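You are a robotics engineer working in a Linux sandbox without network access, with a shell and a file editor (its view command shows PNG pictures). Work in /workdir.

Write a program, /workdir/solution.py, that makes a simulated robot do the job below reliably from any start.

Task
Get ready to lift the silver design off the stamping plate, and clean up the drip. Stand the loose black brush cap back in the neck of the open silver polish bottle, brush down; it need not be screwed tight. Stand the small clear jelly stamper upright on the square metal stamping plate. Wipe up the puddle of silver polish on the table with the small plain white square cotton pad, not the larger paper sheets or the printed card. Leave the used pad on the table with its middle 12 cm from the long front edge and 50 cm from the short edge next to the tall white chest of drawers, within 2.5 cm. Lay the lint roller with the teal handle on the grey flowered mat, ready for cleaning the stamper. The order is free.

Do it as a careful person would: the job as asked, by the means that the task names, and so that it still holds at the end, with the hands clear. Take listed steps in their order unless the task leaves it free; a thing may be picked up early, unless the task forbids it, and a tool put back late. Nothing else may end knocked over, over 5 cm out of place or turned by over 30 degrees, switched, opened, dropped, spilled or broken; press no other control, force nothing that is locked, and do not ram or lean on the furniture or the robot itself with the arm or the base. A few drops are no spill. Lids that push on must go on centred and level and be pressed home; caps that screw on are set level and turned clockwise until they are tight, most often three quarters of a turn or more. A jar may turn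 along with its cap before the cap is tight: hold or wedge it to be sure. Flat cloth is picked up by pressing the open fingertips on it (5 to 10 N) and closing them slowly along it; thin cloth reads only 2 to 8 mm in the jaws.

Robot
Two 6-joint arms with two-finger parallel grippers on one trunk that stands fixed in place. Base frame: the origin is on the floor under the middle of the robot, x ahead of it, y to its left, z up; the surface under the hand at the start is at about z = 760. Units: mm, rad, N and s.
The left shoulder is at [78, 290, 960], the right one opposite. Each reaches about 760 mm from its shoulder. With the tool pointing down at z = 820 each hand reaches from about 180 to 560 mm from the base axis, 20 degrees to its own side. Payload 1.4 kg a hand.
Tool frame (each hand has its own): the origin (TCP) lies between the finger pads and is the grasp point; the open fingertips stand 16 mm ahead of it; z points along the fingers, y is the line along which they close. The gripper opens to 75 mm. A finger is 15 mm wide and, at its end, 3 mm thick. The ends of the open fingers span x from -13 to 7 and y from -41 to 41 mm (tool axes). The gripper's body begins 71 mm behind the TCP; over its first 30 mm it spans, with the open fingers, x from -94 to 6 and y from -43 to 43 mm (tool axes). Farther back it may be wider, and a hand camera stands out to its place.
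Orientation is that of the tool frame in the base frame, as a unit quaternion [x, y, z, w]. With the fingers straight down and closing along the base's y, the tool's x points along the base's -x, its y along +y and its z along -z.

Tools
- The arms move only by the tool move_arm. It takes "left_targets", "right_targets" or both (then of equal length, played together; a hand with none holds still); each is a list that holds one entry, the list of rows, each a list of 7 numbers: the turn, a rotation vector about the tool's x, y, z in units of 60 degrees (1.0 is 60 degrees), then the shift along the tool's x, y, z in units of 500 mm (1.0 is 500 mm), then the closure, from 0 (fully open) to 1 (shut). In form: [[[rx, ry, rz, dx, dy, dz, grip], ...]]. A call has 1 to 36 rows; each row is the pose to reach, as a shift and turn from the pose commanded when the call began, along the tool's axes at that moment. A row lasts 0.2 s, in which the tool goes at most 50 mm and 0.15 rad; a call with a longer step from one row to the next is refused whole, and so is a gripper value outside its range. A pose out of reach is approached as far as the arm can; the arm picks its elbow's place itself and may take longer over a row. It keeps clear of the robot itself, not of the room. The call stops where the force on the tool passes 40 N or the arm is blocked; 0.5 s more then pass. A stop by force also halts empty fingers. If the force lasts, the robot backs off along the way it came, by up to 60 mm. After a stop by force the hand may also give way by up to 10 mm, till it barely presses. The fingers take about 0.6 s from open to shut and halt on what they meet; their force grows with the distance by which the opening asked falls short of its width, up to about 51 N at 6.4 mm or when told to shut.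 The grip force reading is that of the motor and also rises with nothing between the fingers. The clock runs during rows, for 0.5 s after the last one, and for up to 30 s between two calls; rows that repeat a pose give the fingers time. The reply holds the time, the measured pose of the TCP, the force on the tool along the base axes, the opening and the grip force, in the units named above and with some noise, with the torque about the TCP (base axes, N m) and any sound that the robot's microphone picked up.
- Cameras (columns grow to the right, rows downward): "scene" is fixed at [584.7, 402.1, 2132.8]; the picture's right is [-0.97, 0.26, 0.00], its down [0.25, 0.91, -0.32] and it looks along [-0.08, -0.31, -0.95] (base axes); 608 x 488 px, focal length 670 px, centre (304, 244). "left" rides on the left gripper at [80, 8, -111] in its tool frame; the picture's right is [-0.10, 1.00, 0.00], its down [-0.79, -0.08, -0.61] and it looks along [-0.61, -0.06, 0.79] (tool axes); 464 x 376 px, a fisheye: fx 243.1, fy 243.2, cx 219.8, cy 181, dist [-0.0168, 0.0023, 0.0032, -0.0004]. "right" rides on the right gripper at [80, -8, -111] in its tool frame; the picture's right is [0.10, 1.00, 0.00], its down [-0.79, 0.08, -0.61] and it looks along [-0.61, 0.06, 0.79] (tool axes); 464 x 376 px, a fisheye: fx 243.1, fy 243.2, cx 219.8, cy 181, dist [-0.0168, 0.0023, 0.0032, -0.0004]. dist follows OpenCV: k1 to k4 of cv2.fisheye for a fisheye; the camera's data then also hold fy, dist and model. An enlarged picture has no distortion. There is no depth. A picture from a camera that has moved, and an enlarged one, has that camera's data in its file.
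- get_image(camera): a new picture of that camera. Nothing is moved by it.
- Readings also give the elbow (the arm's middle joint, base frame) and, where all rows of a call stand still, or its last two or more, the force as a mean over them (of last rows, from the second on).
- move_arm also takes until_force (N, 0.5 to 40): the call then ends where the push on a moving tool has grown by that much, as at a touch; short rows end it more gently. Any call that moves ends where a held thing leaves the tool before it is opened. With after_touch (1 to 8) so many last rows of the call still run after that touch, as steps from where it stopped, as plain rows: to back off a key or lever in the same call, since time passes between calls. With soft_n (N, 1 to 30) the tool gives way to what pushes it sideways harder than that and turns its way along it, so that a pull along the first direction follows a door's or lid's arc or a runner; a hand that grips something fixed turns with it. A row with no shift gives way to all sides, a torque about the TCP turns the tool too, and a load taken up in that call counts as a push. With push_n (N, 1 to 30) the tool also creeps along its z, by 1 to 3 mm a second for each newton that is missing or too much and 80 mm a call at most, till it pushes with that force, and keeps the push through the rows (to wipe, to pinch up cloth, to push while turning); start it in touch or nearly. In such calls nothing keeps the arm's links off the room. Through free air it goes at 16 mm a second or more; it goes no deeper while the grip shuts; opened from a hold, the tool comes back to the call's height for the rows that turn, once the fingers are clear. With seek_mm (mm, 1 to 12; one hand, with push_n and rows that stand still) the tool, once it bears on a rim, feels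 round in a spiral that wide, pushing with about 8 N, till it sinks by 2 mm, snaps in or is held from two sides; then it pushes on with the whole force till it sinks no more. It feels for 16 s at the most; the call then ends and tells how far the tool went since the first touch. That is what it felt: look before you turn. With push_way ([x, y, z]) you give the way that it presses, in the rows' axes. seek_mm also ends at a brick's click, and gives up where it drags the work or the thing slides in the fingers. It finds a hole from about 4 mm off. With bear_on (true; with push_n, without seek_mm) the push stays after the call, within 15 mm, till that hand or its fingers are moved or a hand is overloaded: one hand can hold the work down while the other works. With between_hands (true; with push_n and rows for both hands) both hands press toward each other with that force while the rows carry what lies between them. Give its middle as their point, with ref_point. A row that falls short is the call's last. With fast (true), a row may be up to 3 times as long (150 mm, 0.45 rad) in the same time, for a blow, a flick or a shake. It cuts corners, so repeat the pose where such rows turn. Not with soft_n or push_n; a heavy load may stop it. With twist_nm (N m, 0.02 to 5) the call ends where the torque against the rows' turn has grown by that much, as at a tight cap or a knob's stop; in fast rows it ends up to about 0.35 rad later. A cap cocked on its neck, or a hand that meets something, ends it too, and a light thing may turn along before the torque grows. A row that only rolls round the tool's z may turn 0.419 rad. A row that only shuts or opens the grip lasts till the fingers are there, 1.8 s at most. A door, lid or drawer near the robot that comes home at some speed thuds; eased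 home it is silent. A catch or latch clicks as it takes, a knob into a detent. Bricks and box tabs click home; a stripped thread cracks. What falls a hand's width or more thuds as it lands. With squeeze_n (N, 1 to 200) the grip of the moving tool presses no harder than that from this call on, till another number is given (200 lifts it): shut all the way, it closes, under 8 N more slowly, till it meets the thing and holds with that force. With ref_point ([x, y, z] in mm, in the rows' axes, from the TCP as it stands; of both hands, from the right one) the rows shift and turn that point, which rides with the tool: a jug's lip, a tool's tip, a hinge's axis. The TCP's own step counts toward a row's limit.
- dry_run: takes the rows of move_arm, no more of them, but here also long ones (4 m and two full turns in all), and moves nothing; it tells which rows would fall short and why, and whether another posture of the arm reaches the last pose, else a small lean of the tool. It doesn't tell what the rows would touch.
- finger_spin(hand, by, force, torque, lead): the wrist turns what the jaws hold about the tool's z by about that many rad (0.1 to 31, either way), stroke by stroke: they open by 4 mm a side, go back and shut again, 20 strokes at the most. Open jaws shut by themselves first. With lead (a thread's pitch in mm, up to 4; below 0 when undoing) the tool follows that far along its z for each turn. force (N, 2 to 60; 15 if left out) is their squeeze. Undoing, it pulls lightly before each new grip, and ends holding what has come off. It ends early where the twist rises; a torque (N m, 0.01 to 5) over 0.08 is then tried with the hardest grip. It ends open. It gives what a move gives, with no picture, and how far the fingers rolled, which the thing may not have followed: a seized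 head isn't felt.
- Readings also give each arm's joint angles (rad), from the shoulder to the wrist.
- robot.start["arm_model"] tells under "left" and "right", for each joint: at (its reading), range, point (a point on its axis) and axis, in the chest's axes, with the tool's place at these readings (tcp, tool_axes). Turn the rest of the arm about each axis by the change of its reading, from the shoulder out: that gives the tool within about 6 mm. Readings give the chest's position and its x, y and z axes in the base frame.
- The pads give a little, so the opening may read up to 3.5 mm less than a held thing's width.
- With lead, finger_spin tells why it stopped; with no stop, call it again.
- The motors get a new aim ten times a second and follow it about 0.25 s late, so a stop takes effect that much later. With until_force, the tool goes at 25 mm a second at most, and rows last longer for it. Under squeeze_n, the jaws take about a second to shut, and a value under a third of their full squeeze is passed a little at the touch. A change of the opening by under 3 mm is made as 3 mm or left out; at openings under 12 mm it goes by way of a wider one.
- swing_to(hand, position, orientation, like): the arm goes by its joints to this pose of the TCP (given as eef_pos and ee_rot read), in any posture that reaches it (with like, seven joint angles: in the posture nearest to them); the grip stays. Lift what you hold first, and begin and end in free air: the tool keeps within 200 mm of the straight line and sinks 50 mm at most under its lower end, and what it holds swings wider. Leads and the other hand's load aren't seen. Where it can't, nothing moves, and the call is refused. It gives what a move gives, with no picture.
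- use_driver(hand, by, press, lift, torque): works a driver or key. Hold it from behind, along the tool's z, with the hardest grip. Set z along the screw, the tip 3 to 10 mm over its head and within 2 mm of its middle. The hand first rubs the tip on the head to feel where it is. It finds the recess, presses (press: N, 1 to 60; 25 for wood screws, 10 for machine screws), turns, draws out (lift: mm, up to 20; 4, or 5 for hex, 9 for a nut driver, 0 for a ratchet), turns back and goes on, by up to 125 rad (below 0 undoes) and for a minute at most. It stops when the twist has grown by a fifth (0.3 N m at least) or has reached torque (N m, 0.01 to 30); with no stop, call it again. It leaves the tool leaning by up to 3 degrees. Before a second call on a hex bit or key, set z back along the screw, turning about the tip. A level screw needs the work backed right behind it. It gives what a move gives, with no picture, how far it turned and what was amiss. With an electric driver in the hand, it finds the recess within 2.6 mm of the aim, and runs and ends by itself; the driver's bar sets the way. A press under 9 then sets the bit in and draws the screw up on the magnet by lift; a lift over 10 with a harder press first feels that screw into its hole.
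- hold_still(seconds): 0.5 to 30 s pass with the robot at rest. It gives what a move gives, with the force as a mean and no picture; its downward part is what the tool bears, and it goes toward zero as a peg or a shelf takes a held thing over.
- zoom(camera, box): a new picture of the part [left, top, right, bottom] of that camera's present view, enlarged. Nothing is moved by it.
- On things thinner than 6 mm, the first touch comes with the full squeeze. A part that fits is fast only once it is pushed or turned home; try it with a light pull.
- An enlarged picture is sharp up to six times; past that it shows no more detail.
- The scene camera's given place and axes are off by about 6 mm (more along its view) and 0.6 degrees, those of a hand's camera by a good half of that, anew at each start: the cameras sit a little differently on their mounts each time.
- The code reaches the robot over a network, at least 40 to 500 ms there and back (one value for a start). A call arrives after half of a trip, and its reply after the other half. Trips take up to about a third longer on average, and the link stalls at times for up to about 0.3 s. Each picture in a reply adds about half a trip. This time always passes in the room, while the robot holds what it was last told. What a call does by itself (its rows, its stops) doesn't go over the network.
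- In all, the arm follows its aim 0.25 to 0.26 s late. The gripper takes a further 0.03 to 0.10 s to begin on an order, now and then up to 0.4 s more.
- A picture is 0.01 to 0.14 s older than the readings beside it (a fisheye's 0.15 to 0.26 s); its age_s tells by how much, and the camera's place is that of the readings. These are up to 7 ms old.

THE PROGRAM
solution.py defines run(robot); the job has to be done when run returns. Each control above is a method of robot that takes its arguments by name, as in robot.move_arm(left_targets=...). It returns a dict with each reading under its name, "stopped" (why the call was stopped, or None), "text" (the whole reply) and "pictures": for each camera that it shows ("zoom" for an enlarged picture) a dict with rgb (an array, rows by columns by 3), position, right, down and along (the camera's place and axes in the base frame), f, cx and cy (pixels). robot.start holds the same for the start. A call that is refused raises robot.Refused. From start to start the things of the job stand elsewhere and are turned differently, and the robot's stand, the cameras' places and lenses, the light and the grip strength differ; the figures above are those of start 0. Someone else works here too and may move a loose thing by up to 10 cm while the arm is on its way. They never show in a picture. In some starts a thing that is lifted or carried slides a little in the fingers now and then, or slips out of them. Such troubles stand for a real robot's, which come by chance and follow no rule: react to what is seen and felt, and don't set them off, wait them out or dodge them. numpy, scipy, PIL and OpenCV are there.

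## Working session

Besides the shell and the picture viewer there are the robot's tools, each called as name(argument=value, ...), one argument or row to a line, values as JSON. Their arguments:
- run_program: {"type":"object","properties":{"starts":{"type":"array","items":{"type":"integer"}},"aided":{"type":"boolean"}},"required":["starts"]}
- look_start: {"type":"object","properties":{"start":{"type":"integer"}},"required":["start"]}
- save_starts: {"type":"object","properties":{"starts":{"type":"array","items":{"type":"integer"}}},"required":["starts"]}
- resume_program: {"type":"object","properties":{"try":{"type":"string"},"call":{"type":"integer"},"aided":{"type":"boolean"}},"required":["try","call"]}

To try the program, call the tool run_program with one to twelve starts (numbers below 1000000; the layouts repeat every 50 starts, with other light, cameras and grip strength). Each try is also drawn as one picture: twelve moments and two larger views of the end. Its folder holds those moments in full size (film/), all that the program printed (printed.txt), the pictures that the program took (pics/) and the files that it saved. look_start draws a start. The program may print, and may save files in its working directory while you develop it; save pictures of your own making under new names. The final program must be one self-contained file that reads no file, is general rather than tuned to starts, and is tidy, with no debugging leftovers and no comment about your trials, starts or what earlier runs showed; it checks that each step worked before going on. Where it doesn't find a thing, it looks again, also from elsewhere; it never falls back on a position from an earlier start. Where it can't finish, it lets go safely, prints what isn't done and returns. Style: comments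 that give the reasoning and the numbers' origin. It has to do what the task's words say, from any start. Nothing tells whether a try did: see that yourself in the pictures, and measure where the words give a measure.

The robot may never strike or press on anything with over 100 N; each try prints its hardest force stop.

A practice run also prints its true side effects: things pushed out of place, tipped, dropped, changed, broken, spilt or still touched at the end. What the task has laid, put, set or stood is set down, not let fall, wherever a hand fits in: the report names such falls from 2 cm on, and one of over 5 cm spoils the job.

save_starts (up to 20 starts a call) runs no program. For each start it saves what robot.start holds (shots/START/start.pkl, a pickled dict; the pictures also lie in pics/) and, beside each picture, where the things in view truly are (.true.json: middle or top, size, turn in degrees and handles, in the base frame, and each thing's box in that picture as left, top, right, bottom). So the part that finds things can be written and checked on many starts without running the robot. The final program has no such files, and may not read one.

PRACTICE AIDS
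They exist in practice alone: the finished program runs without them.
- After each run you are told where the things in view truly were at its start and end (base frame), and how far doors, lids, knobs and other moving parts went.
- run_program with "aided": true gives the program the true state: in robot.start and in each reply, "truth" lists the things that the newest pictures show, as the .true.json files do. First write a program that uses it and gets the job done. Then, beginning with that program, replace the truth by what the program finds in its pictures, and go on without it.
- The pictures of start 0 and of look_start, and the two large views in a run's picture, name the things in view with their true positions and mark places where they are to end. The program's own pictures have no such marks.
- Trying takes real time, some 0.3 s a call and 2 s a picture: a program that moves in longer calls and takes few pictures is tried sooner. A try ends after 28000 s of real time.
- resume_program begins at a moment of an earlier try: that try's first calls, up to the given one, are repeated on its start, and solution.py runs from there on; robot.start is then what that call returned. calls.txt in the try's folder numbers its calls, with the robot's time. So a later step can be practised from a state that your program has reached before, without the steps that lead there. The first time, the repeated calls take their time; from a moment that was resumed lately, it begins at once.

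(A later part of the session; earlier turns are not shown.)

View /workdir/v/b.png

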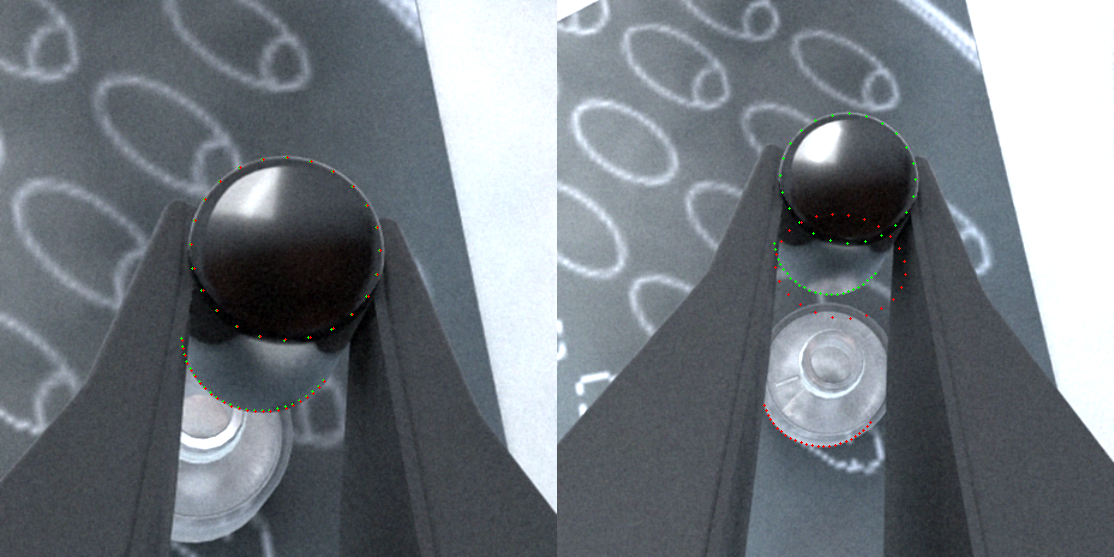

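```bash
cd /workdir; grep -n "ERRAND\|SURVEY\|Could\|travelled\|slip\|jaws" runs/062_start38/log.txt | cut -d: -f2- | sed 's/| cotton.*//' | cut -c1-200 | tail -32; echo; grep -n "ERRAND\|SURVEY\|Could\|travelled\|fit the plate\|fit the stamper" runs/062_start39/log.txt | cut -d: -f2- | sed 's/| lint.*//' | cut -c1-200 | tail -42
```

```text
[188]    grip slip [ 0. -0.  0.] 0.1 q 0.79 w 15.1
[192]    grip slip [-0. -0. -0.] -0.1 q 0.79 w 15.1
[193]   jaws 50.0 50.2
[213] SURVEY capped bottle [ -87.8 -156.5] | plate [-8.7 12.3 35.2] | stamper [-57.4 109. ] | lint roller [-316.9  357.1 -169.7] 
[213] ERRAND the stamper left cost 4.2 lean at place 62 grip [ -5.7  -2.4 805.7] goal [  -8.7   12.3 -760. ] -8
[231]   jaws 0 32.5
[237]   travelled, height 19 w 32.5
[238]    grip slip [ 0.1 -0.2  0.1] -0.3 q 0.39 w 32.5
[243]    grip slip [-0.4 -0.   0.4] 0.6 q 0.39 w 32.5
[250]   jaws 50.0 50.5
[269] SURVEY capped bottle [ -87.8 -156.5] | plate [-8.6 12.2 35.2] | stamper [-9.4 11.3] | lint roller [-316.9  357.1 -169.7] 
[269] ERRAND the capped bottle left cost 3.7 lean at place 45 grip [  0.   0. 782.] goal [ -97.8   47.5 -761. ] 0
[287]   jaws 0 26.1
[293]   travelled, height 24 w 26.1
[303]   jaws 50.0 49.9
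[322] SURVEY capped bottle [-94.   47.4] | plate [-8.7 12.2 35.2] | stamper [-9.4 11.3] | lint roller [-316.8  357.1 -169.7] 
[322] ERRAND the lint roller left cost 6.0 lean at place 45 grip [-42.    2.4 787.2] goal [ -72.   -96.9 -760. ] 112
[340]   jaws 0 16.8
[346]   jaws 44.0 44.4
[349] Could not lay the lint roller on the mat this time: the left arm was stopped: stopped in row 8 (left hand): the held thing left the tool; the commanded pose is now the measured one
[365] SURVEY capped bottle [-94.1  47.4] | plate [-8.6 12.2 35.2] | stamper [-9.3 11.3] | lint roller [-238.9  269.3 -178.5] 
[365] ERRAND the lint roller left cost 5.7 lean at place 45 grip [-42.    2.4 787.2] goal [ -72.   -96.9 -760. ] 112
[389]   jaws 0 15.1
[395]   jaws 44.0 44.1
[398] Could not lay the lint roller on the mat this time: the left arm was stopped: stopped in row 7 (left hand): the held thing left the tool; the commanded pose is now the measured one
[414] SURVEY capped bottle [-94.1  47.4] | plate [-8.7 12.3 35.2] | stamper [-9.5 11.3] | lint roller [-140.2  210.2  128.7] 
[492]   jaws 32 31.9
[518] SURVEY capped bottle [-94.1  47.4] | plate [-8.8 12.3 35.2] | stamper [-9.5 11.3] | lint roller [-140.2  210.3  128.7] 
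[518] Could not lay the lint roller on the mat this time: neither arm can take the lint roller to its place
[534] SURVEY capped bottle [-94.1  47.4] | plate [-8.8 12.2 35.2] | stamper [-9.5 11.3] | lint roller [-140.2  210.3  128.7] 
[534] Could not lay the lint roller on the mat this time: neither arm can take the lint roller to its place
[550] SURVEY capped bottle [-94.1  47.4] | plate [-8.8 12.3 35.2] | stamper [-9.5 11.3] | lint roller [-140.2  210.2  128.6] 

[53] SURVEY open bottle [-88.  50.] | plate [-8.7 11.7 36.6] | brush cap [-20.3 -20.4  25.1] | stamper [-23.6 104.7] 
[53] ERRAND the open bottle left cost 4.2 lean at place 50 grip [  0.   0. 782.] goal [ -86.5 -158.  -761. ] 0
[80]   travelled, height 12 w 25.8
[106] SURVEY open bottle [ -87.4 -156.4] | plate [-8.7 11.7 36.6] | brush cap [-20.3 -20.3  25.1] | stamper [-23.6 104.8] 
[106] ERRAND the brush cap right cost 0.6 lean at place 50 grip [-13.   -1.  781.4] goal [ 673.1 -276.9   57.2] 171
[138] Could not stand the brush cap in the bottle this time: the right arm was stopped: stopped in row 7 (right hand): the held thing left the tool; the commanded pose is now the measured one
[151] SURVEY open bottle [ -87.4 -156.5] | plate [-8.5 11.8 37.2] | brush cap [-21.6 -23.1  24. ] | stamper [-23.6 104.7] 
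[151] ERRAND the brush cap right cost 0.7 lean at place 50 grip [-13.   -1.  781.4] goal [ 673.1 -277.    57.2] 171
[175]   travelled, height 27 w 15.1
[274] SURVEY capped bottle [ -93.9 -151.6] | plate [-8.7 11.6 36.6] | stamper [-23.6 104.7] 
[274] ERRAND the stamper right cost 8.2 lean at place 64 grip [ -4.8 -11.6 809.9] goal [  -8.7   11.6 -760. ] -30
[278]    fit the stamper moved [-0.6 -0.1] [] score 0.39 reach 3 camz 858
[278]    fit the stamper moved [-8.2 -5.4] [] score 0.06 reach 12 camz 858
[282]    fit the stamper moved [0.2 0. ] [] score 0.38 reach 3 camz 822
[298]   travelled, height 8 w 32.4
[300]    fit the plate moved [3.8 2.6] [-2.9] score 0.13 reach 3 camz 797
[304]   travelled, height 35 w 32.4
[318] Could not stand the stamper on the plate this time: the plate is not where it was
[331] SURVEY capped bottle [ -87.4 -156.5] | plate [ -8.8 -18.6  30.6] | stamper [-22.  105.5] 
[331] ERRAND the stamper right cost 10.1 lean at place 65 grip [ -5.5 -13.4 811. ] goal [  -8.8  -18.6 -760. ] -45
[335]    fit the stamper moved [-0.8 -0.3] [] score 0.39 reach 3 camz 853
[335]    fit the stamper moved [11.8 -2.2] [] score 0.07 reach 12 camz 853
[339]    fit the stamper moved [0.2 0.2] [] score 0.42 reach 3 camz 823
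[357] Could not stand the stamper on the plate this time: the right hand does not get to where it is sent
[370] SURVEY capped bottle [ -87.5 -156.5] | plate [ -8.7 -18.6  30.4] | stamper [-21.9 105.5] 
[370] ERRAND the lint roller left cost 3.8 lean at place 45 grip [-70.    0.  780.1] goal [ -30.5   46.  -760. ] 22
[400]   travelled, height 120 w 19.1
[429] SURVEY capped bottle [ -87.7 -156.5] | plate [ -8.8 -18.6  30.6] | stamper [-22.  105.9] 
[516] Could not wipe up the puddle this time: the left arm was stopped: out of reach
[529] SURVEY capped bottle [ -93.9 -151.6] | plate [ -8.8 -18.6  30.6] | stamper [-22.  105.9] 
[629] SURVEY capped bottle [ -93.8 -151.6] | plate [ -8.8 -18.6  30.6] | stamper [-22.  105.8] 
[676] SURVEY capped bottle [ -84.  -155.3] | plate [ -8.8 -18.6  30.6] | stamper [-22.  105.9] 
[676] ERRAND the capped bottle left cost 17.6 lean at place 55 grip [-13.6   5.6 795.9] goal [ -94.5   58.  -761. ] 0
[703]   travelled, height 49 w 25.8
[729] SURVEY capped bottle [-94.6  58.3] | plate [ -8.8 -18.6  30.6] | stamper [-22.1 105.9] 
[729] Could not stand the stamper on the plate this time: neither arm can take the stamper to its place
[742] SURVEY capped bottle [-94.6  58.3] | plate [ -8.8 -18.6  30.6] | stamper [-22.  105.9] 
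[742] Could not stand the stamper on the plate this time: neither arm can take the stamper to its place
[755] SURVEY capped bottle [-94.6  58.3] | plate [ -8.8 -18.6  30.6] | stamper [-22.  105.9] 
```

```bash
cd /workdir; python - <<'E'
import glob,re
rows=[]
for f in sorted(glob.glob('runs/0[56]*/log.txt')):
    cur=None
    for l in open(f):
        m=re.search(r'ERRAND the (.*?) (left|right) cost (\S+) lean at place (\S+) grip \[(.*?)\]',l)
        if m:
            cur=None
            if m[1]=='lint roller': cur=dict(run=f[5:-8],lean=m[4],grip=[round(float(a)) for a in m[5].split()],w=None,slip=[],out='');rows.append(cur)
        if cur is None: continue
        m=re.search(r'jaws 0 (\S+)',l)
        if m: cur['w']=m[1]
        m=re.search(r'grip slip \[(.*?)\] (\S+)',l)
        if m and abs(float(m[2]))>3: cur['slip'].append(m[2])
        m=re.search(r'Could not lay.*time: (.*)',l)
        if m: cur['out']=m[1][-100:-55] if 'left the tool' in m[1] else m[1][:40];cur=None
        if 'SURVEY' in l: cur=None
import collections
G=collections.defaultdict(list)
for r in rows: G[r['grip'][0]].append(r)
for k,v in sorted(G.items()):
    print(k,len(v),'widths',sorted(r['w'] or '-' for r in v))
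    for r in v:
        if r['out'] or r['slip']: print('    ',r)
E
grep -n "class Roller" -A48 src/e_things.py | head -75
```

```text
-70 1 widths ['19.1']
-56 6 widths ['14.5', '17.5', '17.6', '17.7', '18.6', '19.3']
     {'run': '051_start21', 'lean': '10', 'grip': [-56, 0, 784], 'w': '17.7', 'slip': ['-3.3'], 'out': ''}
-42 31 widths ['0.0', '15.1', '15.6', '15.6', '15.9', '15.9', '15.9', '15.9', '16.0', '16.0', '16.1', '16.2', '16.2', '16.2', '16.2', '16.3', '16.3', '16.5', '16.7', '16.8', '16.8', '16.8', '16.8', '16.8', '17.1', '17.1', '17.2', '17.5', '17.7', '17.8', '18.0']
     {'run': '051_start14', 'lean': '35', 'grip': [-42, 0, 781], 'w': '15.9', 'slip': ['-5.6'], 'out': ''}
     {'run': '051_start16', 'lean': '15', 'grip': [-42, 0, 781], 'w': '16.0', 'slip': ['-3.4'], 'out': ''}
     {'run': '052_start29', 'lean': '20', 'grip': [-42, 0, 781], 'w': '16.0', 'slip': [], 'out': 'opped in row 9 (left hand): the held thing le'}
     {'run': '053_start64', 'lean': '35', 'grip': [-42, 0, 781], 'w': '15.6', 'slip': ['-4.9'], 'out': ''}
     {'run': '054_start51', 'lean': '31', 'grip': [-42, 0, 785], 'w': '18.0', 'slip': ['4.6'], 'out': ''}
     {'run': '054_start56', 'lean': '36', 'grip': [-42, 0, 785], 'w': '17.8', 'slip': ['3.4'], 'out': ''}
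     {'run': '061_start139', 'lean': '28', 'grip': [-42, -2, 789], 'w': '17.5', 'slip': ['7.4'], 'out': ''}
     {'run': '061_start38', 'lean': '45', 'grip': [-42, 5, 791], 'w': '16.8', 'slip': [], 'out': 'pped in row 16 (left hand): the held thing le'}
     {'run': '061_start38', 'lean': '45', 'grip': [-42, 5, 791], 'w': '0.0', 'slip': [], 'out': 'the lint roller is not in the fingers as'}
     {'run': '061_start39', 'lean': '32', 'grip': [-42, -2, 789], 'w': '17.2', 'slip': ['3.6'], 'out': ''}
     {'run': '061_start89', 'lean': '28', 'grip': [-42, -2, 789], 'w': '17.1', 'slip': ['9.5'], 'out': ''}
     {'run': '062_start38', 'lean': '45', 'grip': [-42, 2, 787], 'w': '16.8', 'slip': [], 'out': 'opped in row 8 (left hand): the held thing le'}
     {'run': '062_start38', 'lean': '45', 'grip': [-42, 2, 787], 'w': '15.1', 'slip': [], 'out': 'opped in row 7 (left hand): the held thing le'}
-28 26 widths ['16.0', '16.1', '16.2', '16.2', '16.2', '16.2', '16.2', '16.2', '16.2', '16.3', '16.3', '16.3', '16.3', '16.3', '16.3', '16.3', '16.3', '16.4', '16.4', '16.4', '16.5', '16.5', '16.5', '16.6', '16.6', '16.7']
200:class Roller(Shape):
201-    """Its heading points from the handle to the roll; its place is where the two meet."""
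202-
203-    radius, z = 106.5, TABLE_Z + 23
204-    ROLL_RADIUS, ROLL_END = 23.0, 103.0
205-    HANDLE = ((-104, 7.0), (-88, 11.0), (-60, 10.4), (-14, 7.6))  # place along it, radius
206-
207-    def lines(self, x, eye):
208-        middle, axis = lifted(x, self.z), heading(x[..., 2])
209-        side = unit(np.cross(axis, eye - middle))[..., None, :]
210-        places = np.linspace(-104, -14, 25)[:, None]
211-        spine = middle[..., None, :] + places * axis[..., None, :]
212-        radii = np.interp(places, *zip(*self.HANDLE))
213-        ends = [middle + s * axis for s in (2.0, self.ROLL_END)]
214-        return [spine + radii * side, spine - radii * side, arc(middle - 106 * axis, axis, 5.5, eye, 1.6, 4.7, 5),
215-                *flanks(*ends, self.ROLL_RADIUS, eye, 13),
216-                *(arc(end, axis, self.ROLL_RADIUS, eye, -1.3, 1.3, 15) for end in ends)]
217-
218-    def blocks(self, x):
219-        return [block(x, 0, self.z + 23, (56, self.ROLL_RADIUS), 50), block(x, 0, self.z + 11, (53, 11), -53)]
220-
221-    def find(self, plan, count=8, expected=None):
222-        """Tries each long teal patch as the handle, either way round."""
223-        hue, saturation, _ = cv2.split(cv2.cvtColor(cv2.GaussianBlur(plan.view.rgb, (0, 0), 1), cv2.COLOR_RGB2HSV))
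224-        teal = plan.overhead(np.uint8((np.abs(hue - 94.0) < 14) & (saturation > 75)), self.z)
225-        labels, count = ndimage.label(broad(teal, 3 / plan.step))
226-        found = []
227-        for label in range(1, count + 1):
228-            xy = plan.points[labels == label][:, :2]
229-            _, spread, (along, _) = np.linalg.svd(xy - xy.mean(0), full_matrices=False)
230-            length, width = np.sqrt(12 / len(xy)) * spread
231-            if 70 < length < 135 and 12 < width < 32:
232-                for axis in (along, -along):
233-                    start = xy.mean(0) + axis * ((xy - xy.mean(0)) @ axis).min() + self.radius * axis
234-                    found.append(self.fit(plan.view, np.append(start, np.arctan2(axis[1], axis[0])), 8))
235-        return sorted(found, key=lambda f: -f[1])
236-
237-
238-NECK_Z, SEATED_Z = 808.5, 834.2  # the bottle's rim, and the top of the cap in its place
239-STRAIGHT = 6.0  # the cap's top is nearer than this to the bottle's axis only in its place
240-RIM, BODY = [(4.125, NECK_Z), (5.625, NECK_Z)], [(12.75, 787), (13.75, 762.25)]
241-# The rim, the thread, the lower end of the bore, the polish, the shoulder and the foot.
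242-NECK = Glass(0.33, RIM + [(5.9, 805.7, -2.2, 2.2, 24), (4.0, 797.4, 1.9, 4.4, 14), (12.1, 789.5),
243-                          (13.6, 791.5, 1.4, 4.9, 19), (13.5, 761.7, -1.2, 1.2, 17)])
244-BOTTLE = Upright("the open bottle", 0.42, 0.3, RIM + BODY, [(14, 795), (7, NECK_Z)])
245-CAPPED = Upright("the capped bottle", 0.42, 0.3, [(8.0, SEATED_Z - 0.8)] + BODY, [(14, 795), (8.2, SEATED_Z)])
246-STAMPER = Stamper("the stamper", 0.22, 0.23, [(14.9, 761.5), (16.7, 799.5), (16.6, 804.25), (13.1, 816)], [(17, 819)])
247-NAIL_STAND = Upright("a nail stand", 0.42, 0.3, [(15.85, 762), (11.25, 762)], [(17, 796)])
248-PLATE = Plate("the plate", 0.28, 0.18, 59.4, MAT_Z + 1)
```

```bash
cd /workdir; cat > e4.py <<'E'
from ed import *
sub('g_errand.py','''        slip = np.zeros(4)
        for blur, reach, step, halvings in ((0.6, [self.SLIDE, 0, self.SLIDE, 0.6], [0.7, 1, 3, 0.03], 0),
                                            (0.2, [0.8, 0.8, 3, 0.03], [0.2, 0.2, 1, 0.01], 2)):
            edges = Edges(view.placed(*arm.mount), max(1.2, blur * view.f[0] / 140))  # blur is in mm
            slip, quality = search(score, slip, reach, step, halvings)
''','''        starts = [np.zeros(4)]  # the coarse search can miss thin outlines, so "no change" is refined, too
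        for blur, reach, step, halvings in ((0.6, [self.SLIDE, 0, self.SLIDE, 0.6], [0.7, 1, 3, 0.03], 0),
                                            (0.2, [0.8, 0.8, 3, 0.03], [0.2, 0.2, 1, 0.01], 2)):
            edges = Edges(view.placed(*arm.mount), max(1.2, blur * view.f[0] / 140))  # blur is in mm
            slip, quality = max((search(score, x, reach, step, halvings) for x in starts), key=lambda fit: fit[1])
            starts.append(slip)
''')
sub('g_errand.py','''        poses = [arm.true_pose(np.linspace(*q, 40)) for q in ways]  # the arm hangs some 8 mm below these
''','''        poses = [arm.true_pose(np.linspace(*q, 40)) for q in ways]  # the arm may hang 8 mm below these
''')
sub('g_errand.py','''        arm.swing(ways[k][1:], step=25)
''','''        droop = max(arm.droop() - 5, 0) * UP  # up to 25 mm at full reach; the swing's end wins back 5
        arm.swing([arm.solve(raised(arm, p, heights[k]) + droop, R)[0] for p, R in ends], step=25)
''')
sub('c_arm.py','''    def play(self, poses''','''    def droop(self):
        """How far the tool hangs below its aim."""
        return self.aim[0][2] - self.forward(self.joints())[0][2]

    def play(self, poses''')
cut('h_job.py','    def bottle_is_back(self):','    def stamper_stands','''    def bottle_shape(self):
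        return BOTTLE if self.survey[CAPPED] is None else CAPPED

    def bottle_is_back(self):
        x = self.survey[self.bottle_shape()]
        return self.bottle_home is None or (x is not None and np.linalg.norm(x - self.bottle_home) < 25)

    def put_bottle_back(self):
        shape = self.bottle_shape()
        self.need(shape)
        action = BottleErrand(self.arms, self.survey, shape, lambda x: ((x - self.bottle_home) ** 2).sum(-1) / 25)
        self.perform(action)
        self.left[shape] = action.goal[0][:2]

''')
sub('h_job.py','''        tries = dict.fromkeys(steps, 0)
''','''        cap, stamper, bottle, *_ = tries = dict.fromkeys(steps, 0)
''')
sub('h_job.py','''            name = min(undone, key=lambda name: tries[name] // 2, default=None)  # after two tries, others go first
            if name is None or tries[name] >= self.TRIES:
                return undone
''','''            to_try = [name for name in undone if tries[name] < self.TRIES]
            if bottle in to_try and (cap in to_try or stamper in to_try):  # it was fetched for their sake
                to_try.remove(bottle)
            if not to_try:
                return undone
            name = min(to_try, key=lambda name: tries[name] // 2)  # after two tries, others go first
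''')
E
python e4.py; python lint.py | tail -1; grep -n "    def stamper_stands" -B22 -A3 src/h_job.py | head -40; grep -h "edge\|PAD GOAL" runs/062_start{38,39,138,188,239}/log.txt | cut -c1-220
```

```text
2164 lines []
260-        else:
261-            action = CapPinch(self.arms, self.survey, self.left[CAPPED], self.lean)
262-        try:
263-            self.perform(action)
264-        finally:
265-            if action.lean is not None:
266-                self.left[CAPPED], self.lean = action.bottle, action.lean
267-
268-    def bottle_shape(self):
269-        return BOTTLE if self.survey[CAPPED] is None else CAPPED
270-
271-    def bottle_is_back(self):
272-        x = self.survey[self.bottle_shape()]
273-        return self.bottle_home is None or (x is not None and np.linalg.norm(x - self.bottle_home) < 25)
274-
275-    def put_bottle_back(self):
276-        shape = self.bottle_shape()
277-        self.need(shape)
278-        action = BottleErrand(self.arms, self.survey, shape, lambda x: ((x - self.bottle_home) ** 2).sum(-1) / 25)
279-        self.perform(action)
280-        self.left[shape] = action.goal[0][:2]
281-
282:    def stamper_stands(self):
283-        stamper, plate = self.survey[STAMPER], self.survey[PLATE]
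284-        return stamper is not None and plate is not None and np.linalg.norm(stamper - plate[:2]) < 12
285-
[415]   edge [339.2 302.1 760. ] [-1.  0.  0.] (array([123.4, 537.5, 760. ]), array([-1.,  0.,  0.]))
[418]   edge [276.2 -77.2 760. ] [-0. -1.  0.] None
[420]   edge [276.2 -77.2 760. ] [-0. -1.  0.] (array([ 330.9, -357.3,  760. ]), array([-0., -1.,  0.]))
[420] PAD GOAL error [  1.5 -12.8]
[430]   edge [351.7 294.2 760. ] [-1.  0.  0.] (array([132.9, 502.2, 760. ]), array([-1., -0.,  0.]))
[433]   edge [293.1 -85.8 760. ] [ 0. -1.  0.] None
[435]   edge [293.1 -85.8 760. ] [ 0. -1.  0.] (array([ 362.1, -371.7,  760. ]), array([-0., -1.,  0.]))
[435] PAD GOAL error [ -0.7 -15.9]
[435]   edge [346.2 298.9 760. ] [-1.  0.  0.] (array([128.5, 509.9, 760. ]), array([-1.,  0.,  0.]))
[438]   edge [288.1 -81.1 760. ] [-0. -1.  0.] None
[440]   edge [288.1 -81.1 760. ] [-0. -1.  0.] (array([ 351.9, -362.3,  760. ]), array([-0., -1.,  0.]))
[440] PAD GOAL error [ -0.3 -10.7]
[438]   edge [356.7 279.7 760. ] [-1.  0.  0.] (array([143. , 518.7, 760. ]), array([-1.,  0.,  0.]))
[441]   edge [289.3 -98.9 760. ] [-0. -1.  0.] (array([ 386.3, -367.3,  760. ]), array([-0.1, -1. ,  0. ]))
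[442] PAD GOAL error [ 2.3 -1.9]
[371]   edge [347.7 305.2 760. ] [-1.  0.  0.] (array([129.2, 538.2, 760. ]), array([-1., -0.,  0.]))
[374]   edge [293.4 -75.2 760. ] [ 0. -1.  0.] None
[376]   edge [293.4 -75.2 760. ] [ 0. -1.  0.] (array([ 360.4, -361.5,  760. ]), array([-0., -1.,  0.]))
[376] PAD GOAL error [  1.4 -16.5]
```

```bash
cd /workdir; cat > t116.py <<'E'
import dev,sys,numpy as np,cv2,re
from PIL import Image
M=dev.load();ims=[]
for run in sys.argv[1:]:
    V=[v for v in dev.views(run,M) if v.tag=='edge'];L=[l for l in open(f'runs/{run}/log.txt') if '  edge' in l][1:]
    for v,l in zip(V,L):
        st=np.array([float(a) for a in re.search(r'edge \[(.*?)\]',l)[1].split()]);im=v.rgb.copy().astype(np.uint8)
        for o in range(-150,151,50):
            for u in v.pixels(st+np.array([[o,-r,0] for r in range(0,360,15)])): cv2.circle(im,tuple(np.int32(u)),1,(255,0,0),-1)
        print(run,v.C.round());ims.append(cv2.resize(im,(400,324)))
while len(ims)%3: ims.append(0*ims[0])
Image.fromarray(np.vstack([np.hstack(ims[i:i+3]) for i in range(0,len(ims),3)])).save('v/b.png')
E
python t116.py 062_start38 062_start39 062_start188
```

```text
062_start38 [ 309.   16. 1109.]
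062_start38 [ 342. -232. 1116.]
062_start39 [ 316.   10. 1105.]
062_start39 [ 358. -254. 1119.]
062_start188 [ 323.   -3. 1107.]
```

View /workdir/v/b.png

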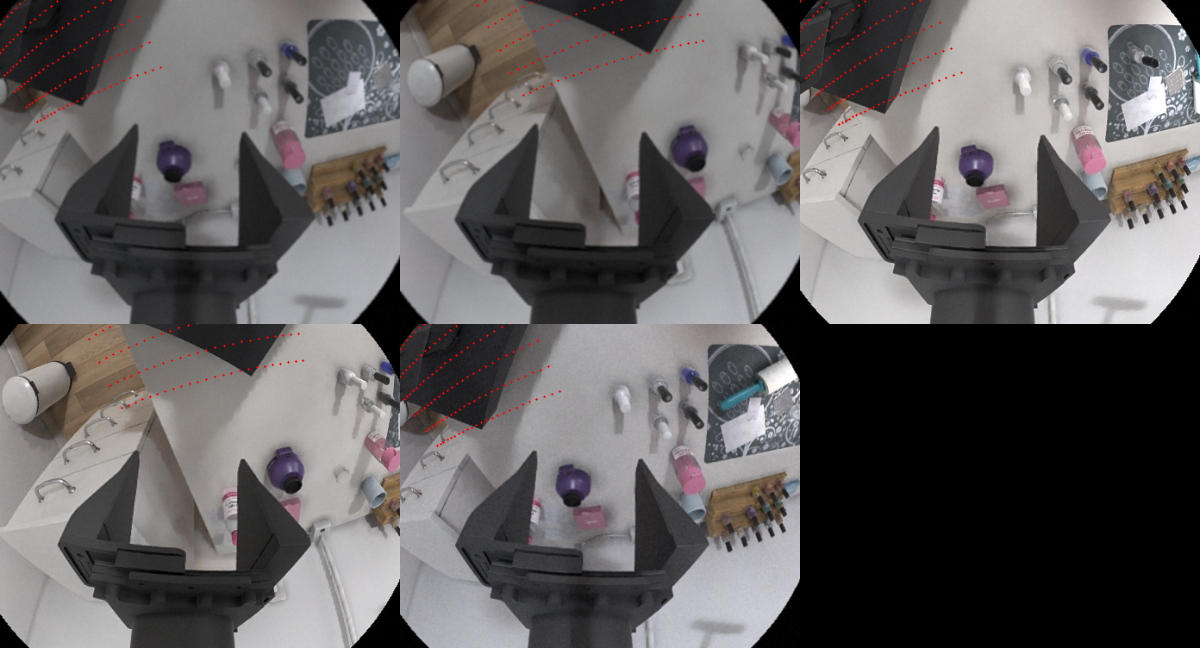

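```bash
cd /workdir; cat exp17.py; cat > exp18.py <<'E'
import devrun,dev,numpy as np
from devrun import M,log,ST
def run(robot):
    robot=ST['r']=dev.Rec(robot);job=M.Job(robot);job.look();arm=job.arms[0];mat=job.mat
    for dx,dy,z,lean,az in ((-100,-500,1010,.15,-.4),(-100,-530,1010,.15,-.4),(-80,-470,1010,.15,-.4),(-100,-500,1040,.15,-.4),(-80,-500,1010,.3,-.4),(-60,-530,1030,.3,-.4)):
        p=M.at_height(mat.centre+[dx,dy,0],z)
        arm.swing([arm.aside(300,400,.5),arm.solve(p,M.leaning(az,lean))[0]],opening=75);robot.hold_still(seconds=.5);pic=arm.picture()
        loc=mat.locate(pic,12) or mat.locate(pic,36)
        R=M.turn(2,mat.yaw);start=M.at_height(mat.centre+R@[-258,-480,0],760)
        e=M.table_edge(loc or pic,start,R@[0,-1,0],150,30)
        print(dx,dy,z,lean,round(arm.range(p)),bool(loc),None if e is None else (mat.local(e[0])-[0,-750]).round(1))
    arm.park()
E
echo "import sys; sys.path.insert(0,'/workdir')
from exp18 import run" > solution.py
```

```text
import devrun,dev,numpy as np
from devrun import M,log,ST
def run(robot):
    robot=ST['r']=dev.Rec(robot)
    j=M.Job(robot);c=j.mat.centre;log(c,j.mat.yaw,j.arms[0].facing,[len(a.sightings) for a in j.arms])
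    S=M.Survey(j.mat,j.robot_stand,{},[])
    a=j.arms[0]
    dev.keep('scene',j.mat.scene.picture(),centre=c)
    for v in j.mat.scene.cover(M.corners(M.at_height(c+[-270,-750,0],760),(200,150)),.8): dev.keep('zoom',v,centre=c)
    dev.keep('hand',a.picture(),centre=c)
    a.swing([a.aside(300,400,.5)]);v=a.locate();dev.keep('hand',v or a.picture(),centre=c,loc=v is not None)
    for dx,dy,z,lean,az in ((-230,-430,1000,.15,-.4),(-260,-480,1020,.2,-.4),(-150,-520,1020,0,.3),(-150,-560,1020,0,.8)):
        p=M.at_height(c+[dx,dy,0],z);R=M.leaning(az,lean);log(dx,dy,M.stretch(a,p,R))
        if np.isfinite(M.stretch(a,p,R)):
            try: a.swing([a.solve(p,R)[0]])
            except M.Trouble as t: log(t)
            v=a.locate();dev.keep('hand',v or a.picture(),centre=c,loc=v is not None);log('located',v is not None)
```

run_program(
  starts=[38,39,138,239],
)

```text
start 38: the program ran to its end; ended at 157 s after 78 calls; force stops 0; side effects: none; picture: runs/064_start38/film.png
truly, at the start (base frame, mm): polish brush cap middle [655.0, -110.0, 770.0], turned -13.0 degrees; silver stamping polish middle [636.0, -2.0, 785.0], turned 70.0 degrees; jelly stamper middle [706.0, 13.0, 784.0], turned -173.0 degrees; penguin stamping plate middle [672.0, -90.0, 762.0], turned 82.0 degrees; cotton pad middle [389.0, -35.0, 761.0], its own corners [[383.0, 3.0, 761.0], [350.0, -41.0, 761.0], [394.0, -74.0, 761.0], [427.0, -30.0, 761.0]], 100% lying open; table front strip top [463.0, 103.0, 760.0], turned -135.0 degrees; lint roller middle [691.0, 372.0, 783.0], turned 146.0 degrees; flowered work mat middle [670.0, -105.0, 761.0], turned -135.0 degrees; polish brush cap middle [424.0, -219.0, 798.0], turned -160.0 degrees; polish brush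 cap middle [389.0, -269.0, 798.0], turned -146.0 degrees; blue stamping polish middle [424.0, -219.0, 783.0], turned -160.0 degrees; polish brush cap middle [346.0, -318.0, 798.0], turned -104.0 degrees; white stamping polish middle [389.0, -269.0, 783.0], turned -146.0 degrees; polish brush cap middle [470.0, -272.0, 798.0], turned -132.0 degrees; polish brush cap middle [435.0, -322.0, 798.0], turned -118.0 degrees; gel polish bottle middle [346.0, -318.0, 783.0], turned -104.0 degrees
truly, at the end (base frame, mm): polish brush cap middle [655.0, -110.0, 770.0], turned -13.0 degrees; silver stamping polish middle [636.0, -2.0, 785.0], turned 70.0 degrees; jelly stamper middle [706.0, 13.0, 784.0], turned -173.0 degrees; penguin stamping plate middle [672.0, -90.0, 762.0], turned 82.0 degrees; cotton pad middle [389.0, -35.0, 761.0], its own corners [[383.0, 3.0, 761.0], [350.0, -41.0, 761.0], [394.0, -74.0, 761.0], [427.0, -30.0, 761.0]], 100% lying open; table front strip top [463.0, 103.0, 760.0], turned -135.0 degrees; lint roller middle [691.0, 372.0, 783.0], turned 146.0 degrees; flowered work mat middle [670.0, -105.0, 761.0], turned -135.0 degrees; remover bottle cap middle [311.0, -679.0, 888.0], turned -147.0 degrees; mixer cup middle [375.0, -559.0, 818.0], slid to -0.0 (shut 0.0, open 3.0); remover bottle middle [311.0, -679.0, 826.0], turned -147.0 degrees; vortex mixer middle [370.0, -554.0, 785.0], turned -135.0 degrees; polish brush cap middle [346.0, -318.0, 798.0], turned -104.0 degrees; gel polish bottle middle [346.0, -318.0, 783.0], turned -104.0 degrees; polish brush cap middle [389.0, -269.0, 798.0], turned -146.0 degrees; polish brush cap middle [435.0, -322.0, 798.0], turned -118.0 degrees
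truly, parts that move: mixer cup slides from 0 (shut) to 3 (open) mm: -0 at the start, -0 to -0 on the way, -0 at the end; mixer power key slides from 0 (shut) to 2 (open) mm: -0 at the start, -0 to -0 on the way, -0 at the end; jelly stamper head slides from 0 (shut) to 4 (open) mm: -0 at the start, -0 to -0 on the way, -0 at the end; dispenser lid turns from 0 (shut) to 125 (open) degrees: 0 at the start, 0 to 0 on the way, 0 at the end
-100 -500 1010 0.15 198 True [-162.    -3.1]
-100 -530 1010 0.15 189 True [-183.    -1.6]
-80 -470 1010 0.15 228 True [-140.    -2.3]
-100 -500 1040 0.15 198 True [-179.    -1.6]
-80 -500 1010 0.3 217 True [-152.   -0.]
-60 -530 1030 0.3 228 False [-155.    -6.2]

start 39: the program ran to its end; ended at 172 s after 72 calls; force stops 0; side effects: none; picture: runs/064_start39/film.png
truly, at the start (base frame, mm): polish brush cap middle [655.0, -110.0, 770.0], turned -13.0 degrees; silver stamping polish middle [643.0, -7.0, 785.0], turned 62.0 degrees; jelly stamper middle [728.0, -13.0, 784.0], turned -117.0 degrees; penguin stamping plate middle [672.0, -90.0, 762.0], turned 82.0 degrees; cotton pad middle [389.0, -35.0, 761.0], its own corners [[383.0, 3.0, 761.0], [350.0, -41.0, 761.0], [394.0, -74.0, 761.0], [427.0, -30.0, 761.0]], 100% lying open; table front strip top [463.0, 103.0, 760.0], turned -135.0 degrees; lint roller middle [573.0, 288.0, 783.0], turned -72.0 degrees; flowered work mat middle [670.0, -105.0, 761.0], turned -135.0 degrees; polish brush cap middle [424.0, -219.0, 798.0], turned -160.0 degrees; polish brush cap middle [389.0, -269.0, 798.0], turned -146.0 degrees; polish brush cap middle [347.0, -318.0, 798.0], turned -104.0 degrees; blue stamping polish middle [424.0, -219.0, 783.0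], turned -160.0 degrees; white stamping polish middle [389.0, -269.0, 783.0], turned -146.0 degrees; gel polish bottle middle [347.0, -318.0, 783.0], turned -104.0 degrees; polish brush cap middle [470.0, -272.0, 798.0], turned -132.0 degrees; polish brush cap middle [435.0, -322.0, 798.0], turned -118.0 degrees
truly, at the end (base frame, mm): polish brush cap middle [655.0, -110.0, 770.0], turned -13.0 degrees; silver stamping polish middle [643.0, -7.0, 785.0], turned 62.0 degrees; jelly stamper middle [728.0, -13.0, 784.0], turned -117.0 degrees; penguin stamping plate middle [672.0, -90.0, 762.0], turned 82.0 degrees; cotton pad middle [389.0, -35.0, 761.0], its own corners [[383.0, 3.0, 761.0], [350.0, -41.0, 761.0], [394.0, -74.0, 761.0], [427.0, -30.0, 761.0]], 100% lying open; table front strip top [463.0, 103.0, 760.0], turned -135.0 degrees; lint roller middle [573.0, 288.0, 783.0], turned -72.0 degrees; flowered work mat middle [670.0, -105.0, 761.0], turned -135.0 degrees; remover bottle cap middle [311.0, -679.0, 888.0], turned -147.0 degrees; mixer power key middle [344.0, -520.0, 782.0], slid to -0.0 (shut 0.0, open 2.0); mixer cup middle [375.0, -559.0, 818.0], slid to -0.0 (shut 0.0, open 3.0); remover bottle middle [311.0, -679.0, 826.0], turned -147.0 degrees; vortex mixer middle [370.0, -554.0, 785.0], turned -135.0 degrees; polish brush cap middle [347.0, -318.0, 798.0], turned -104.0 degrees; gel polish bottle middle [347.0, -318.0, 783.0], turned -104.0 degrees; polish brush cap middle [389.0, -269.0, 798.0], turned -146.0 degrees
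truly, parts that move: mixer cup slides from 0 (shut) to 3 (open) mm: -0 at the start, -0 to -0 on the way, -0 at the end; mixer power key slides from 0 (shut) to 2 (open) mm: -0 at the start, -0 to -0 on the way, -0 at the end; jelly stamper head slides from 0 (shut) to 4 (open) mm: -0 at the start, -0 to -0 on the way, -0 at the end; sticky roll turns from 0 (shut) to 360 (open) degrees: -0 at the start, -0 to -0 on the way, -0 at the end
-100 -500 1010 0.15 207 True [-168.    -1.6]
-100 -530 1010 0.15 200 True [-182.    -3.6]
-80 -470 1010 0.15 236 True [-144.    -1.7]
-100 -500 1040 0.15 207 True [-177.    -1.5]
-80 -500 1010 0.3 226 True [-157.    -0.4]
-60 -530 1030 0.3 239 False [-164.   -2.]

start 138: the program ran to its end; ended at 153 s after 72 calls; force stops 0; side effects: none; picture: runs/064_start138/film.png
truly, at the start (base frame, mm): polish brush cap middle [655.0, -110.0, 770.0], turned -13.0 degrees; silver stamping polish middle [636.0, -2.0, 785.0], turned 70.0 degrees; jelly stamper middle [706.0, 13.0, 784.0], turned -173.0 degrees; penguin stamping plate middle [672.0, -90.0, 762.0], turned 82.0 degrees; cotton pad middle [389.0, -35.0, 761.0], its own corners [[383.0, 3.0, 761.0], [350.0, -41.0, 761.0], [394.0, -74.0, 761.0], [427.0, -30.0, 761.0]], 100% lying open; table front strip top [463.0, 103.0, 760.0], turned -135.0 degrees; lint roller middle [691.0, 373.0, 783.0], turned 146.0 degrees; flowered work mat middle [670.0, -105.0, 761.0], turned -135.0 degrees; polish brush cap middle [424.0, -219.0, 798.0], turned -160.0 degrees; polish brush cap middle [389.0, -269.0, 798.0], turned -146.0 degrees; polish brush cap middle [347.0, -318.0, 798.0], turned -104.0 degrees; blue stamping polish middle [424.0, -219.0, 783.0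], turned -160.0 degrees; white stamping polish middle [389.0, -269.0, 783.0], turned -146.0 degrees; polish brush cap middle [470.0, -272.0, 798.0], turned -132.0 degrees; gel polish bottle middle [347.0, -318.0, 783.0], turned -104.0 degrees; polish brush cap middle [435.0, -322.0, 798.0], turned -118.0 degrees
truly, at the end (base frame, mm): polish brush cap middle [655.0, -110.0, 770.0], turned -13.0 degrees; silver stamping polish middle [636.0, -2.0, 785.0], turned 70.0 degrees; jelly stamper middle [706.0, 13.0, 784.0], turned -173.0 degrees; penguin stamping plate middle [672.0, -90.0, 762.0], turned 82.0 degrees; cotton pad middle [389.0, -35.0, 761.0], its own corners [[383.0, 3.0, 761.0], [350.0, -41.0, 761.0], [394.0, -74.0, 761.0], [427.0, -30.0, 761.0]], 100% lying open; table front strip top [463.0, 103.0, 760.0], turned -135.0 degrees; lint roller middle [691.0, 373.0, 783.0], turned 146.0 degrees; flowered work mat middle [670.0, -105.0, 761.0], turned -135.0 degrees; remover bottle cap middle [311.0, -679.0, 888.0], turned -147.0 degrees; mixer cup middle [375.0, -559.0, 818.0], slid to -0.0 (shut 0.0, open 3.0); remover bottle middle [311.0, -679.0, 826.0], turned -147.0 degrees; vortex mixer middle [370.0, -554.0, 785.0], turned -135.0 degrees; polish brush cap middle [347.0, -318.0, 798.0], turned -104.0 degrees; gel polish bottle middle [347.0, -318.0, 783.0], turned -104.0 degrees; polish brush cap middle [389.0, -269.0, 798.0], turned -146.0 degrees; polish brush cap middle [435.0, -322.0, 798.0], turned -118.0 degrees
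truly, parts that move: mixer cup slides from 0 (shut) to 3 (open) mm: -0 at the start, -0 to -0 on the way, -0 at the end; mixer power key slides from 0 (shut) to 2 (open) mm: -0 at the start, -0 to -0 on the way, -0 at the end; jelly stamper head slides from 0 (shut) to 4 (open) mm: -0 at the start, -0 to -0 on the way, -0 at the end
-100 -500 1010 0.15 203 True [-165.    -4.4]
-100 -530 1010 0.15 195 True [-181.    -2.8]
-80 -470 1010 0.15 233 True [-141.    -2.6]
-100 -500 1040 0.15 203 True [-177.   -2.]
-80 -500 1010 0.3 222 True [-153.   -6.]
-60 -530 1030 0.3 235 False [-163.    -7.3]

start 239: the program ran to its end; ended at 149 s after 70 calls; force stops 0; side effects: none; picture: runs/064_start239/film.png
truly, at the start (base frame, mm): polish brush cap middle [655.0, -110.0, 770.0], turned -13.0 degrees; silver stamping polish middle [643.0, -7.0, 785.0], turned 62.0 degrees; jelly stamper middle [728.0, -13.0, 784.0], turned -117.0 degrees; penguin stamping plate middle [672.0, -90.0, 762.0], turned 82.0 degrees; cotton pad middle [389.0, -35.0, 761.0], its own corners [[383.0, 3.0, 761.0], [350.0, -41.0, 761.0], [394.0, -74.0, 761.0], [427.0, -30.0, 761.0]], 100% lying open; table front strip top [463.0, 103.0, 760.0], turned -135.0 degrees; lint roller middle [573.0, 288.0, 783.0], turned -72.0 degrees; flowered work mat middle [670.0, -105.0, 761.0], turned -135.0 degrees; polish brush cap middle [424.0, -219.0, 798.0], turned -160.0 degrees; polish brush cap middle [389.0, -269.0, 798.0], turned -146.0 degrees; blue stamping polish middle [424.0, -219.0, 783.0], turned -160.0 degrees; polish brush cap middle [346.0, -318.0, 798.0], turned -104.0 degrees; white stamping polish middle [389.0, -269.0, 783.0], turned -146.0 degrees; polish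 brush cap middle [470.0, -272.0, 798.0], turned -132.0 degrees; gel polish bottle middle [346.0, -318.0, 783.0], turned -104.0 degrees; polish brush cap middle [435.0, -322.0, 798.0], turned -118.0 degrees
truly, at the end (base frame, mm): polish brush cap middle [655.0, -110.0, 770.0], turned -13.0 degrees; silver stamping polish middle [643.0, -7.0, 785.0], turned 62.0 degrees; jelly stamper middle [728.0, -13.0, 784.0], turned -117.0 degrees; penguin stamping plate middle [672.0, -90.0, 762.0], turned 82.0 degrees; cotton pad middle [389.0, -35.0, 761.0], its own corners [[383.0, 3.0, 761.0], [350.0, -41.0, 761.0], [394.0, -74.0, 761.0], [427.0, -30.0, 761.0]], 100% lying open; table front strip top [463.0, 103.0, 760.0], turned -135.0 degrees; lint roller middle [573.0, 288.0, 783.0], turned -72.0 degrees; flowered work mat middle [670.0, -105.0, 761.0], turned -135.0 degrees; remover bottle cap middle [311.0, -679.0, 888.0], turned -147.0 degrees; mixer cup middle [375.0, -559.0, 818.0], slid to -0.0 (shut 0.0, open 3.0); remover bottle middle [311.0, -679.0, 826.0], turned -147.0 degrees; vortex mixer middle [370.0, -554.0, 785.0], turned -135.0 degrees; polish brush cap middle [346.0, -318.0, 798.0], turned -104.0 degrees; gel polish bottle middle [346.0, -318.0, 783.0], turned -104.0 degrees; polish brush cap middle [389.0, -269.0, 798.0], turned -146.0 degrees; polish brush cap middle [435.0, -322.0, 798.0], turned -118.0 degrees
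truly, parts that move: mixer cup slides from 0 (shut) to 3 (open) mm: -0 at the start, -0 to -0 on the way, -0 at the end; mixer power key slides from 0 (shut) to 2 (open) mm: -0 at the start, -0 to -0 on the way, -0 at the end; jelly stamper head slides from 0 (shut) to 4 (open) mm: -0 at the start, -0 to -0 on the way, -0 at the end; sticky roll turns from 0 (shut) to 360 (open) degrees: -0 at the start, -0 to -0 on the way, -0 at the end
-100 -500 1010 0.15 207 True [-170.    -3.1]
-100 -530 1010 0.15 198 True [-182.    -3.8]
-80 -470 1010 0.15 237 True [-146.    -2.7]
-100 -500 1040 0.15 207 True [-178.   -1.]
-80 -500 1010 0.3 226 True [-159.    -1.3]
-60 -530 1030 0.3 237 False [-165.    -5.7]
```

```bash
cd /workdir; python - <<'E'
from ed import *
sub('h_job.py','(-140, -420, 1010, 0.15)','(-100, -500, 1040, 0.15)')
E
for s in 39 239; do sed -n '/PADSLIDE/,$p' runs/062_start$s/log.txt | grep -v "fit the\|approach" | cut -c1-150 | head -34; done
```

```text
[435] PADSLIDE left cost 10.9 [[237.6 329.9  12. ]
 [237.6 453.9  12. ]
 [318.  453.9   5. ]
 [265.7 191.9  35. ]
 [253.  128.3   6. ]]
[448]   pressed [0.  0.7 3.3]
[451]    no locate at [256.9 324.8 779.1]
[456]   slid, pad off [11.3  2.6] hand off pad [-2.1  0.7  4.3] F [3.6, -4.1, 5.2]
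[464]   slid, pad off [-8.7 -1.5] hand off pad [0.  1.9 4. ] F [-5.4, 0.3, 3.0]
[480]   slid, pad off [ 3.8 -0. ] hand off pad [-0.8  0.4  3.3] F [5.9, -1.8, 3.6]
[484]    no locate at [266.8 201.7 782.1]
[485]   slid, pad off [ 2.3 12.9] hand off pad [-1.2 -3.1  4.6] F [2.5, 2.2, 5.3]
[488]   jaws 32 31.9
[493]    no locate at [232.1 119.  812.7]
[494]   clings True lift [-5.4 -2.9 27. ]
[497]   jaws 50 50.2
[501]    no locate at [254.9 190.5 812.3]
[502]   clings True lift [-1.5  1.8 27.4]
[505]   jaws 75.0 75.0
[509]    no locate at [256.6 190.9 814.4]
[510]   clings True lift [-3.2  1.  24.4]
[516] Could not wipe up the puddle this time: the left arm was stopped: out of reach
[529] SURVEY capped bottle [ -93.9 -151.6] | plate [ -8.8 -18.6  30.6] | stamper [-22.  105.9] | lint roller [-29.8  47.9  22.9] | cotton pad [-314.  
[529] PADSLIDE left cost 0.6 [[200.6 301.1  12. ]
 [200.6 425.1  12. ]
 [272.7 425.1   5. ]
 [255.3 163.1  35. ]
 [253.  128.3   6. ]]
[542]   pressed [-0.4  1.4  3.7]
[549]    no locate at [200.  306.7 783.1]
[550]   slid, pad off [0.7 0.3] hand off pad [-1.3  5.3  5.6] F [1.9, -5.1, 6.0]
[553]    no locate at [178.9 431.  779.2]
[557]    no locate at [189.3 434.6 778.9]
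[561]    no locate at [200.7 435.  778.2]
[376] PADSLIDE left cost 9.5 [[233.7 340.   12. ]
 [233.3 464.   12. ]
 [313.1 464.3   5. ]
 [264.  202.1  35. ]
 [251.9 137.7   6. ]]
[389]   pressed [0.7 2.5 6.2]
[392]    no locate at [253.1 337.3 779.9]
[396]    no locate at [239.  342.6 780.1]
[397]   slid, pad off [5.7 2.5] hand off pad [-0.4  0.1  2.6] F [2.0, -3.4, 5.2]
[400]    no locate at [213.1 456.5 777.8]
[405]   slid, pad off [-0.8 -1.4] hand off pad [1.1 2.2 5.1] F [-5.9, 0.9, 4.4]
[421]   slid, pad off [ 3.9 -0.1] hand off pad [0.3 0.5 4.1] F [7.1, -1.9, 4.1]
[425]    no locate at [264.4 211.1 781.9]
[426]   slid, pad off [ 0.7 11.3] hand off pad [-0.3 -2.3  4.4] F [3.2, 0.9, 5.5]
[429]   jaws 32 32.1
[434]    no locate at [231.6 128.9 813.9]
[435]   clings True lift [-5.2 -2.9 26.8]
[438]   jaws 50 50.1
[442]    no locate at [248.2 197.3 809.9]
[443]   clings True lift [-2.6  2.8 25.7]
[446]   jaws 75.0 75.0
[450]    no locate at [253.8 201.2 815.5]
[451]   clings True lift [-2.3  1.9 27.3]
[457] Could not wipe up the puddle this time: the left arm was stopped: out of reach
[468] SURVEY capped bottle [-88.   50.6] | plate [-8.7 11.  36.4] | stamper [-8.7 10.9] | lint roller [-80.6 -98.9 -61. ] | cotton pad [-313.  -268.9 
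[468] PADSLIDE left cost 0.6 [[200.7 313.3  12. ]
 [200.3 437.3  12. ]
 [272.8 437.6   5. ]
 [254.6 175.5  35. ]
 [251.9 137.7   6. ]]
[472]    no locate at [233.  135.3 837.3]
[476]    no locate at [236.6 134.7 804.9]
[480]    no locate at [234.7 135.9 781.6]
[481]   pressed [0.4 0.6 3.6]
```

```bash
cd /workdir; python - <<'E'
from ed import *
sub('h_job.py','''            arm.glide(before + way, self.STEP, push_n=self.PUSH)
            arm.locate()
            here = arm.pose()[0]
            self.x = self.x + at_height(here - before, 0)
''','''            try:
                arm.glide(before + way, self.STEP, push_n=self.PUSH)
                arm.locate()
            finally:  # a go that is stopped has moved the pad, too
                here = arm.pose()[0]
                self.x = self.x + at_height(here - before, 0)
''')
E
cat > t117.py <<'E'
"look_at_grip on recorded views: differences from the recorded result"
import dev,sys,glob,numpy as np,types
from multiprocessing import Pool
M=dev.load();np.set_printoptions(precision=1,suppress=True)
def one(run):
    out=[];n=0
    for v in dev.views(run,M):
        if v.tag!='grip' or 'mount' not in v.extra: continue
        x=v.extra;cls={'the brush cap':M.CapErrand,'the stamper':M.StamperErrand,'the lint roller':M.RollerErrand}.get(x['name'])
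        if cls is None: continue
        e=cls.__new__(cls);e.grip=x['taken'];e.x=x['x'];e.check_hold=lambda:0
        e.arm=types.SimpleNamespace(mount=x['mount'],pose=lambda:x['pose'],enlarged=lambda *a:v,picture=lambda:v,camera=lambda:v)
        e.look_at_grip();n+=1
        d=e.grip[0]-x['grip'][0];a=np.degrees(M.rotvec(e.grip[1].T@x['grip'][1])[1])
        if np.linalg.norm(d)>1 or abs(a)>2: out.append(f"{run} {x['n']} {x['name']} recorded slip {x['grip'][0]-x['taken'][0]} now {e.grip[0]-x['taken'][0]} dangle {a:.1f}")
    return n,out
if __name__=='__main__':
    runs=[f[5:-10] for f in sorted(glob.glob('runs/05[3-9]*/views.pkl')+glob.glob('runs/06[0-2]*/views.pkl'))]
    R=Pool(4).map(one,runs,1);print(sum(r[0] for r in R));print('\n'.join([l for r in R for l in r[1]][:40]))
E
nproc; time OMP_NUM_THREADS=1 python t117.py; cp stub.py solution.py
```

```text
2
639
053_start26 105 the brush cap recorded slip [-0.5 -0.   0.2] now [ 0.5  0.1 -0.1] dangle -2.9
053_start64 271 the stamper recorded slip [-1.1 -0.1 -3.3] now [-2.   0.3 -0.1] dangle -0.6
053_start64 334 the lint roller recorded slip [-15.   -0.2   0.5] now [ 1.9 -0.4 -1.7] dangle -3.3
054_start53 281 the lint roller recorded slip [ 0.5  0.2 -1.7] now [ 2.8  0.2 -1.7] dangle 0.6
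054_start57 88 the brush cap recorded slip [ 0.2  0.  -0.2] now [-0.5  0.   0.1] dangle -4.9
054_start57 169 the brush cap recorded slip [-0.5 -0.2  0.4] now [ 0.3 -0.   0. ] dangle -3.3
054_start58 269 the lint roller recorded slip [ 5.7  0.5 -3.2] now [ 0.9  0.5 -0.2] dangle -0.3
055_start62 336 the lint roller recorded slip [0.2 0.  0.2] now [-1.1 -0.2 -0.5] dangle -0.1
055_start68 144 the brush cap recorded slip [-1.5  0.  -0. ] now [-0.5  0.1 -0.2] dangle -2.3
061_start39 370 the lint roller recorded slip [-0.9  1.4 -2.8] now [-1.1  1.   0.6] dangle -2.1
061_start88 215 the brush cap recorded slip [-0.   0.1 -0. ] now [ 0.2  0.  -0.1] dangle -2.6
062_start189 152 the brush cap recorded slip [-6.1  0.5 -7.8] now [ 0.5  0.1 -0.2] dangle 25.4
062_start189 218 the brush cap recorded slip [-0.3 -0.5 -0.4] now [0.3 1.  0. ] dangle 0.3
062_start189 230 the brush cap recorded slip [-7.   1.  -8.3] now [-0.2  0.5 -0.1] dangle -1.0
062_start189 431 the lint roller recorded slip [ 0.2 -0.7 -0.1] now [-1.  -0.7 -0. ] dangle 0.3
062_start189 436 the lint roller recorded slip [-10.3   0.1   0.7] now [-2.2  0.   0.3] dangle -0.4
real	1m29.191s
user	2m41.012s
sys	0m11.279s
```

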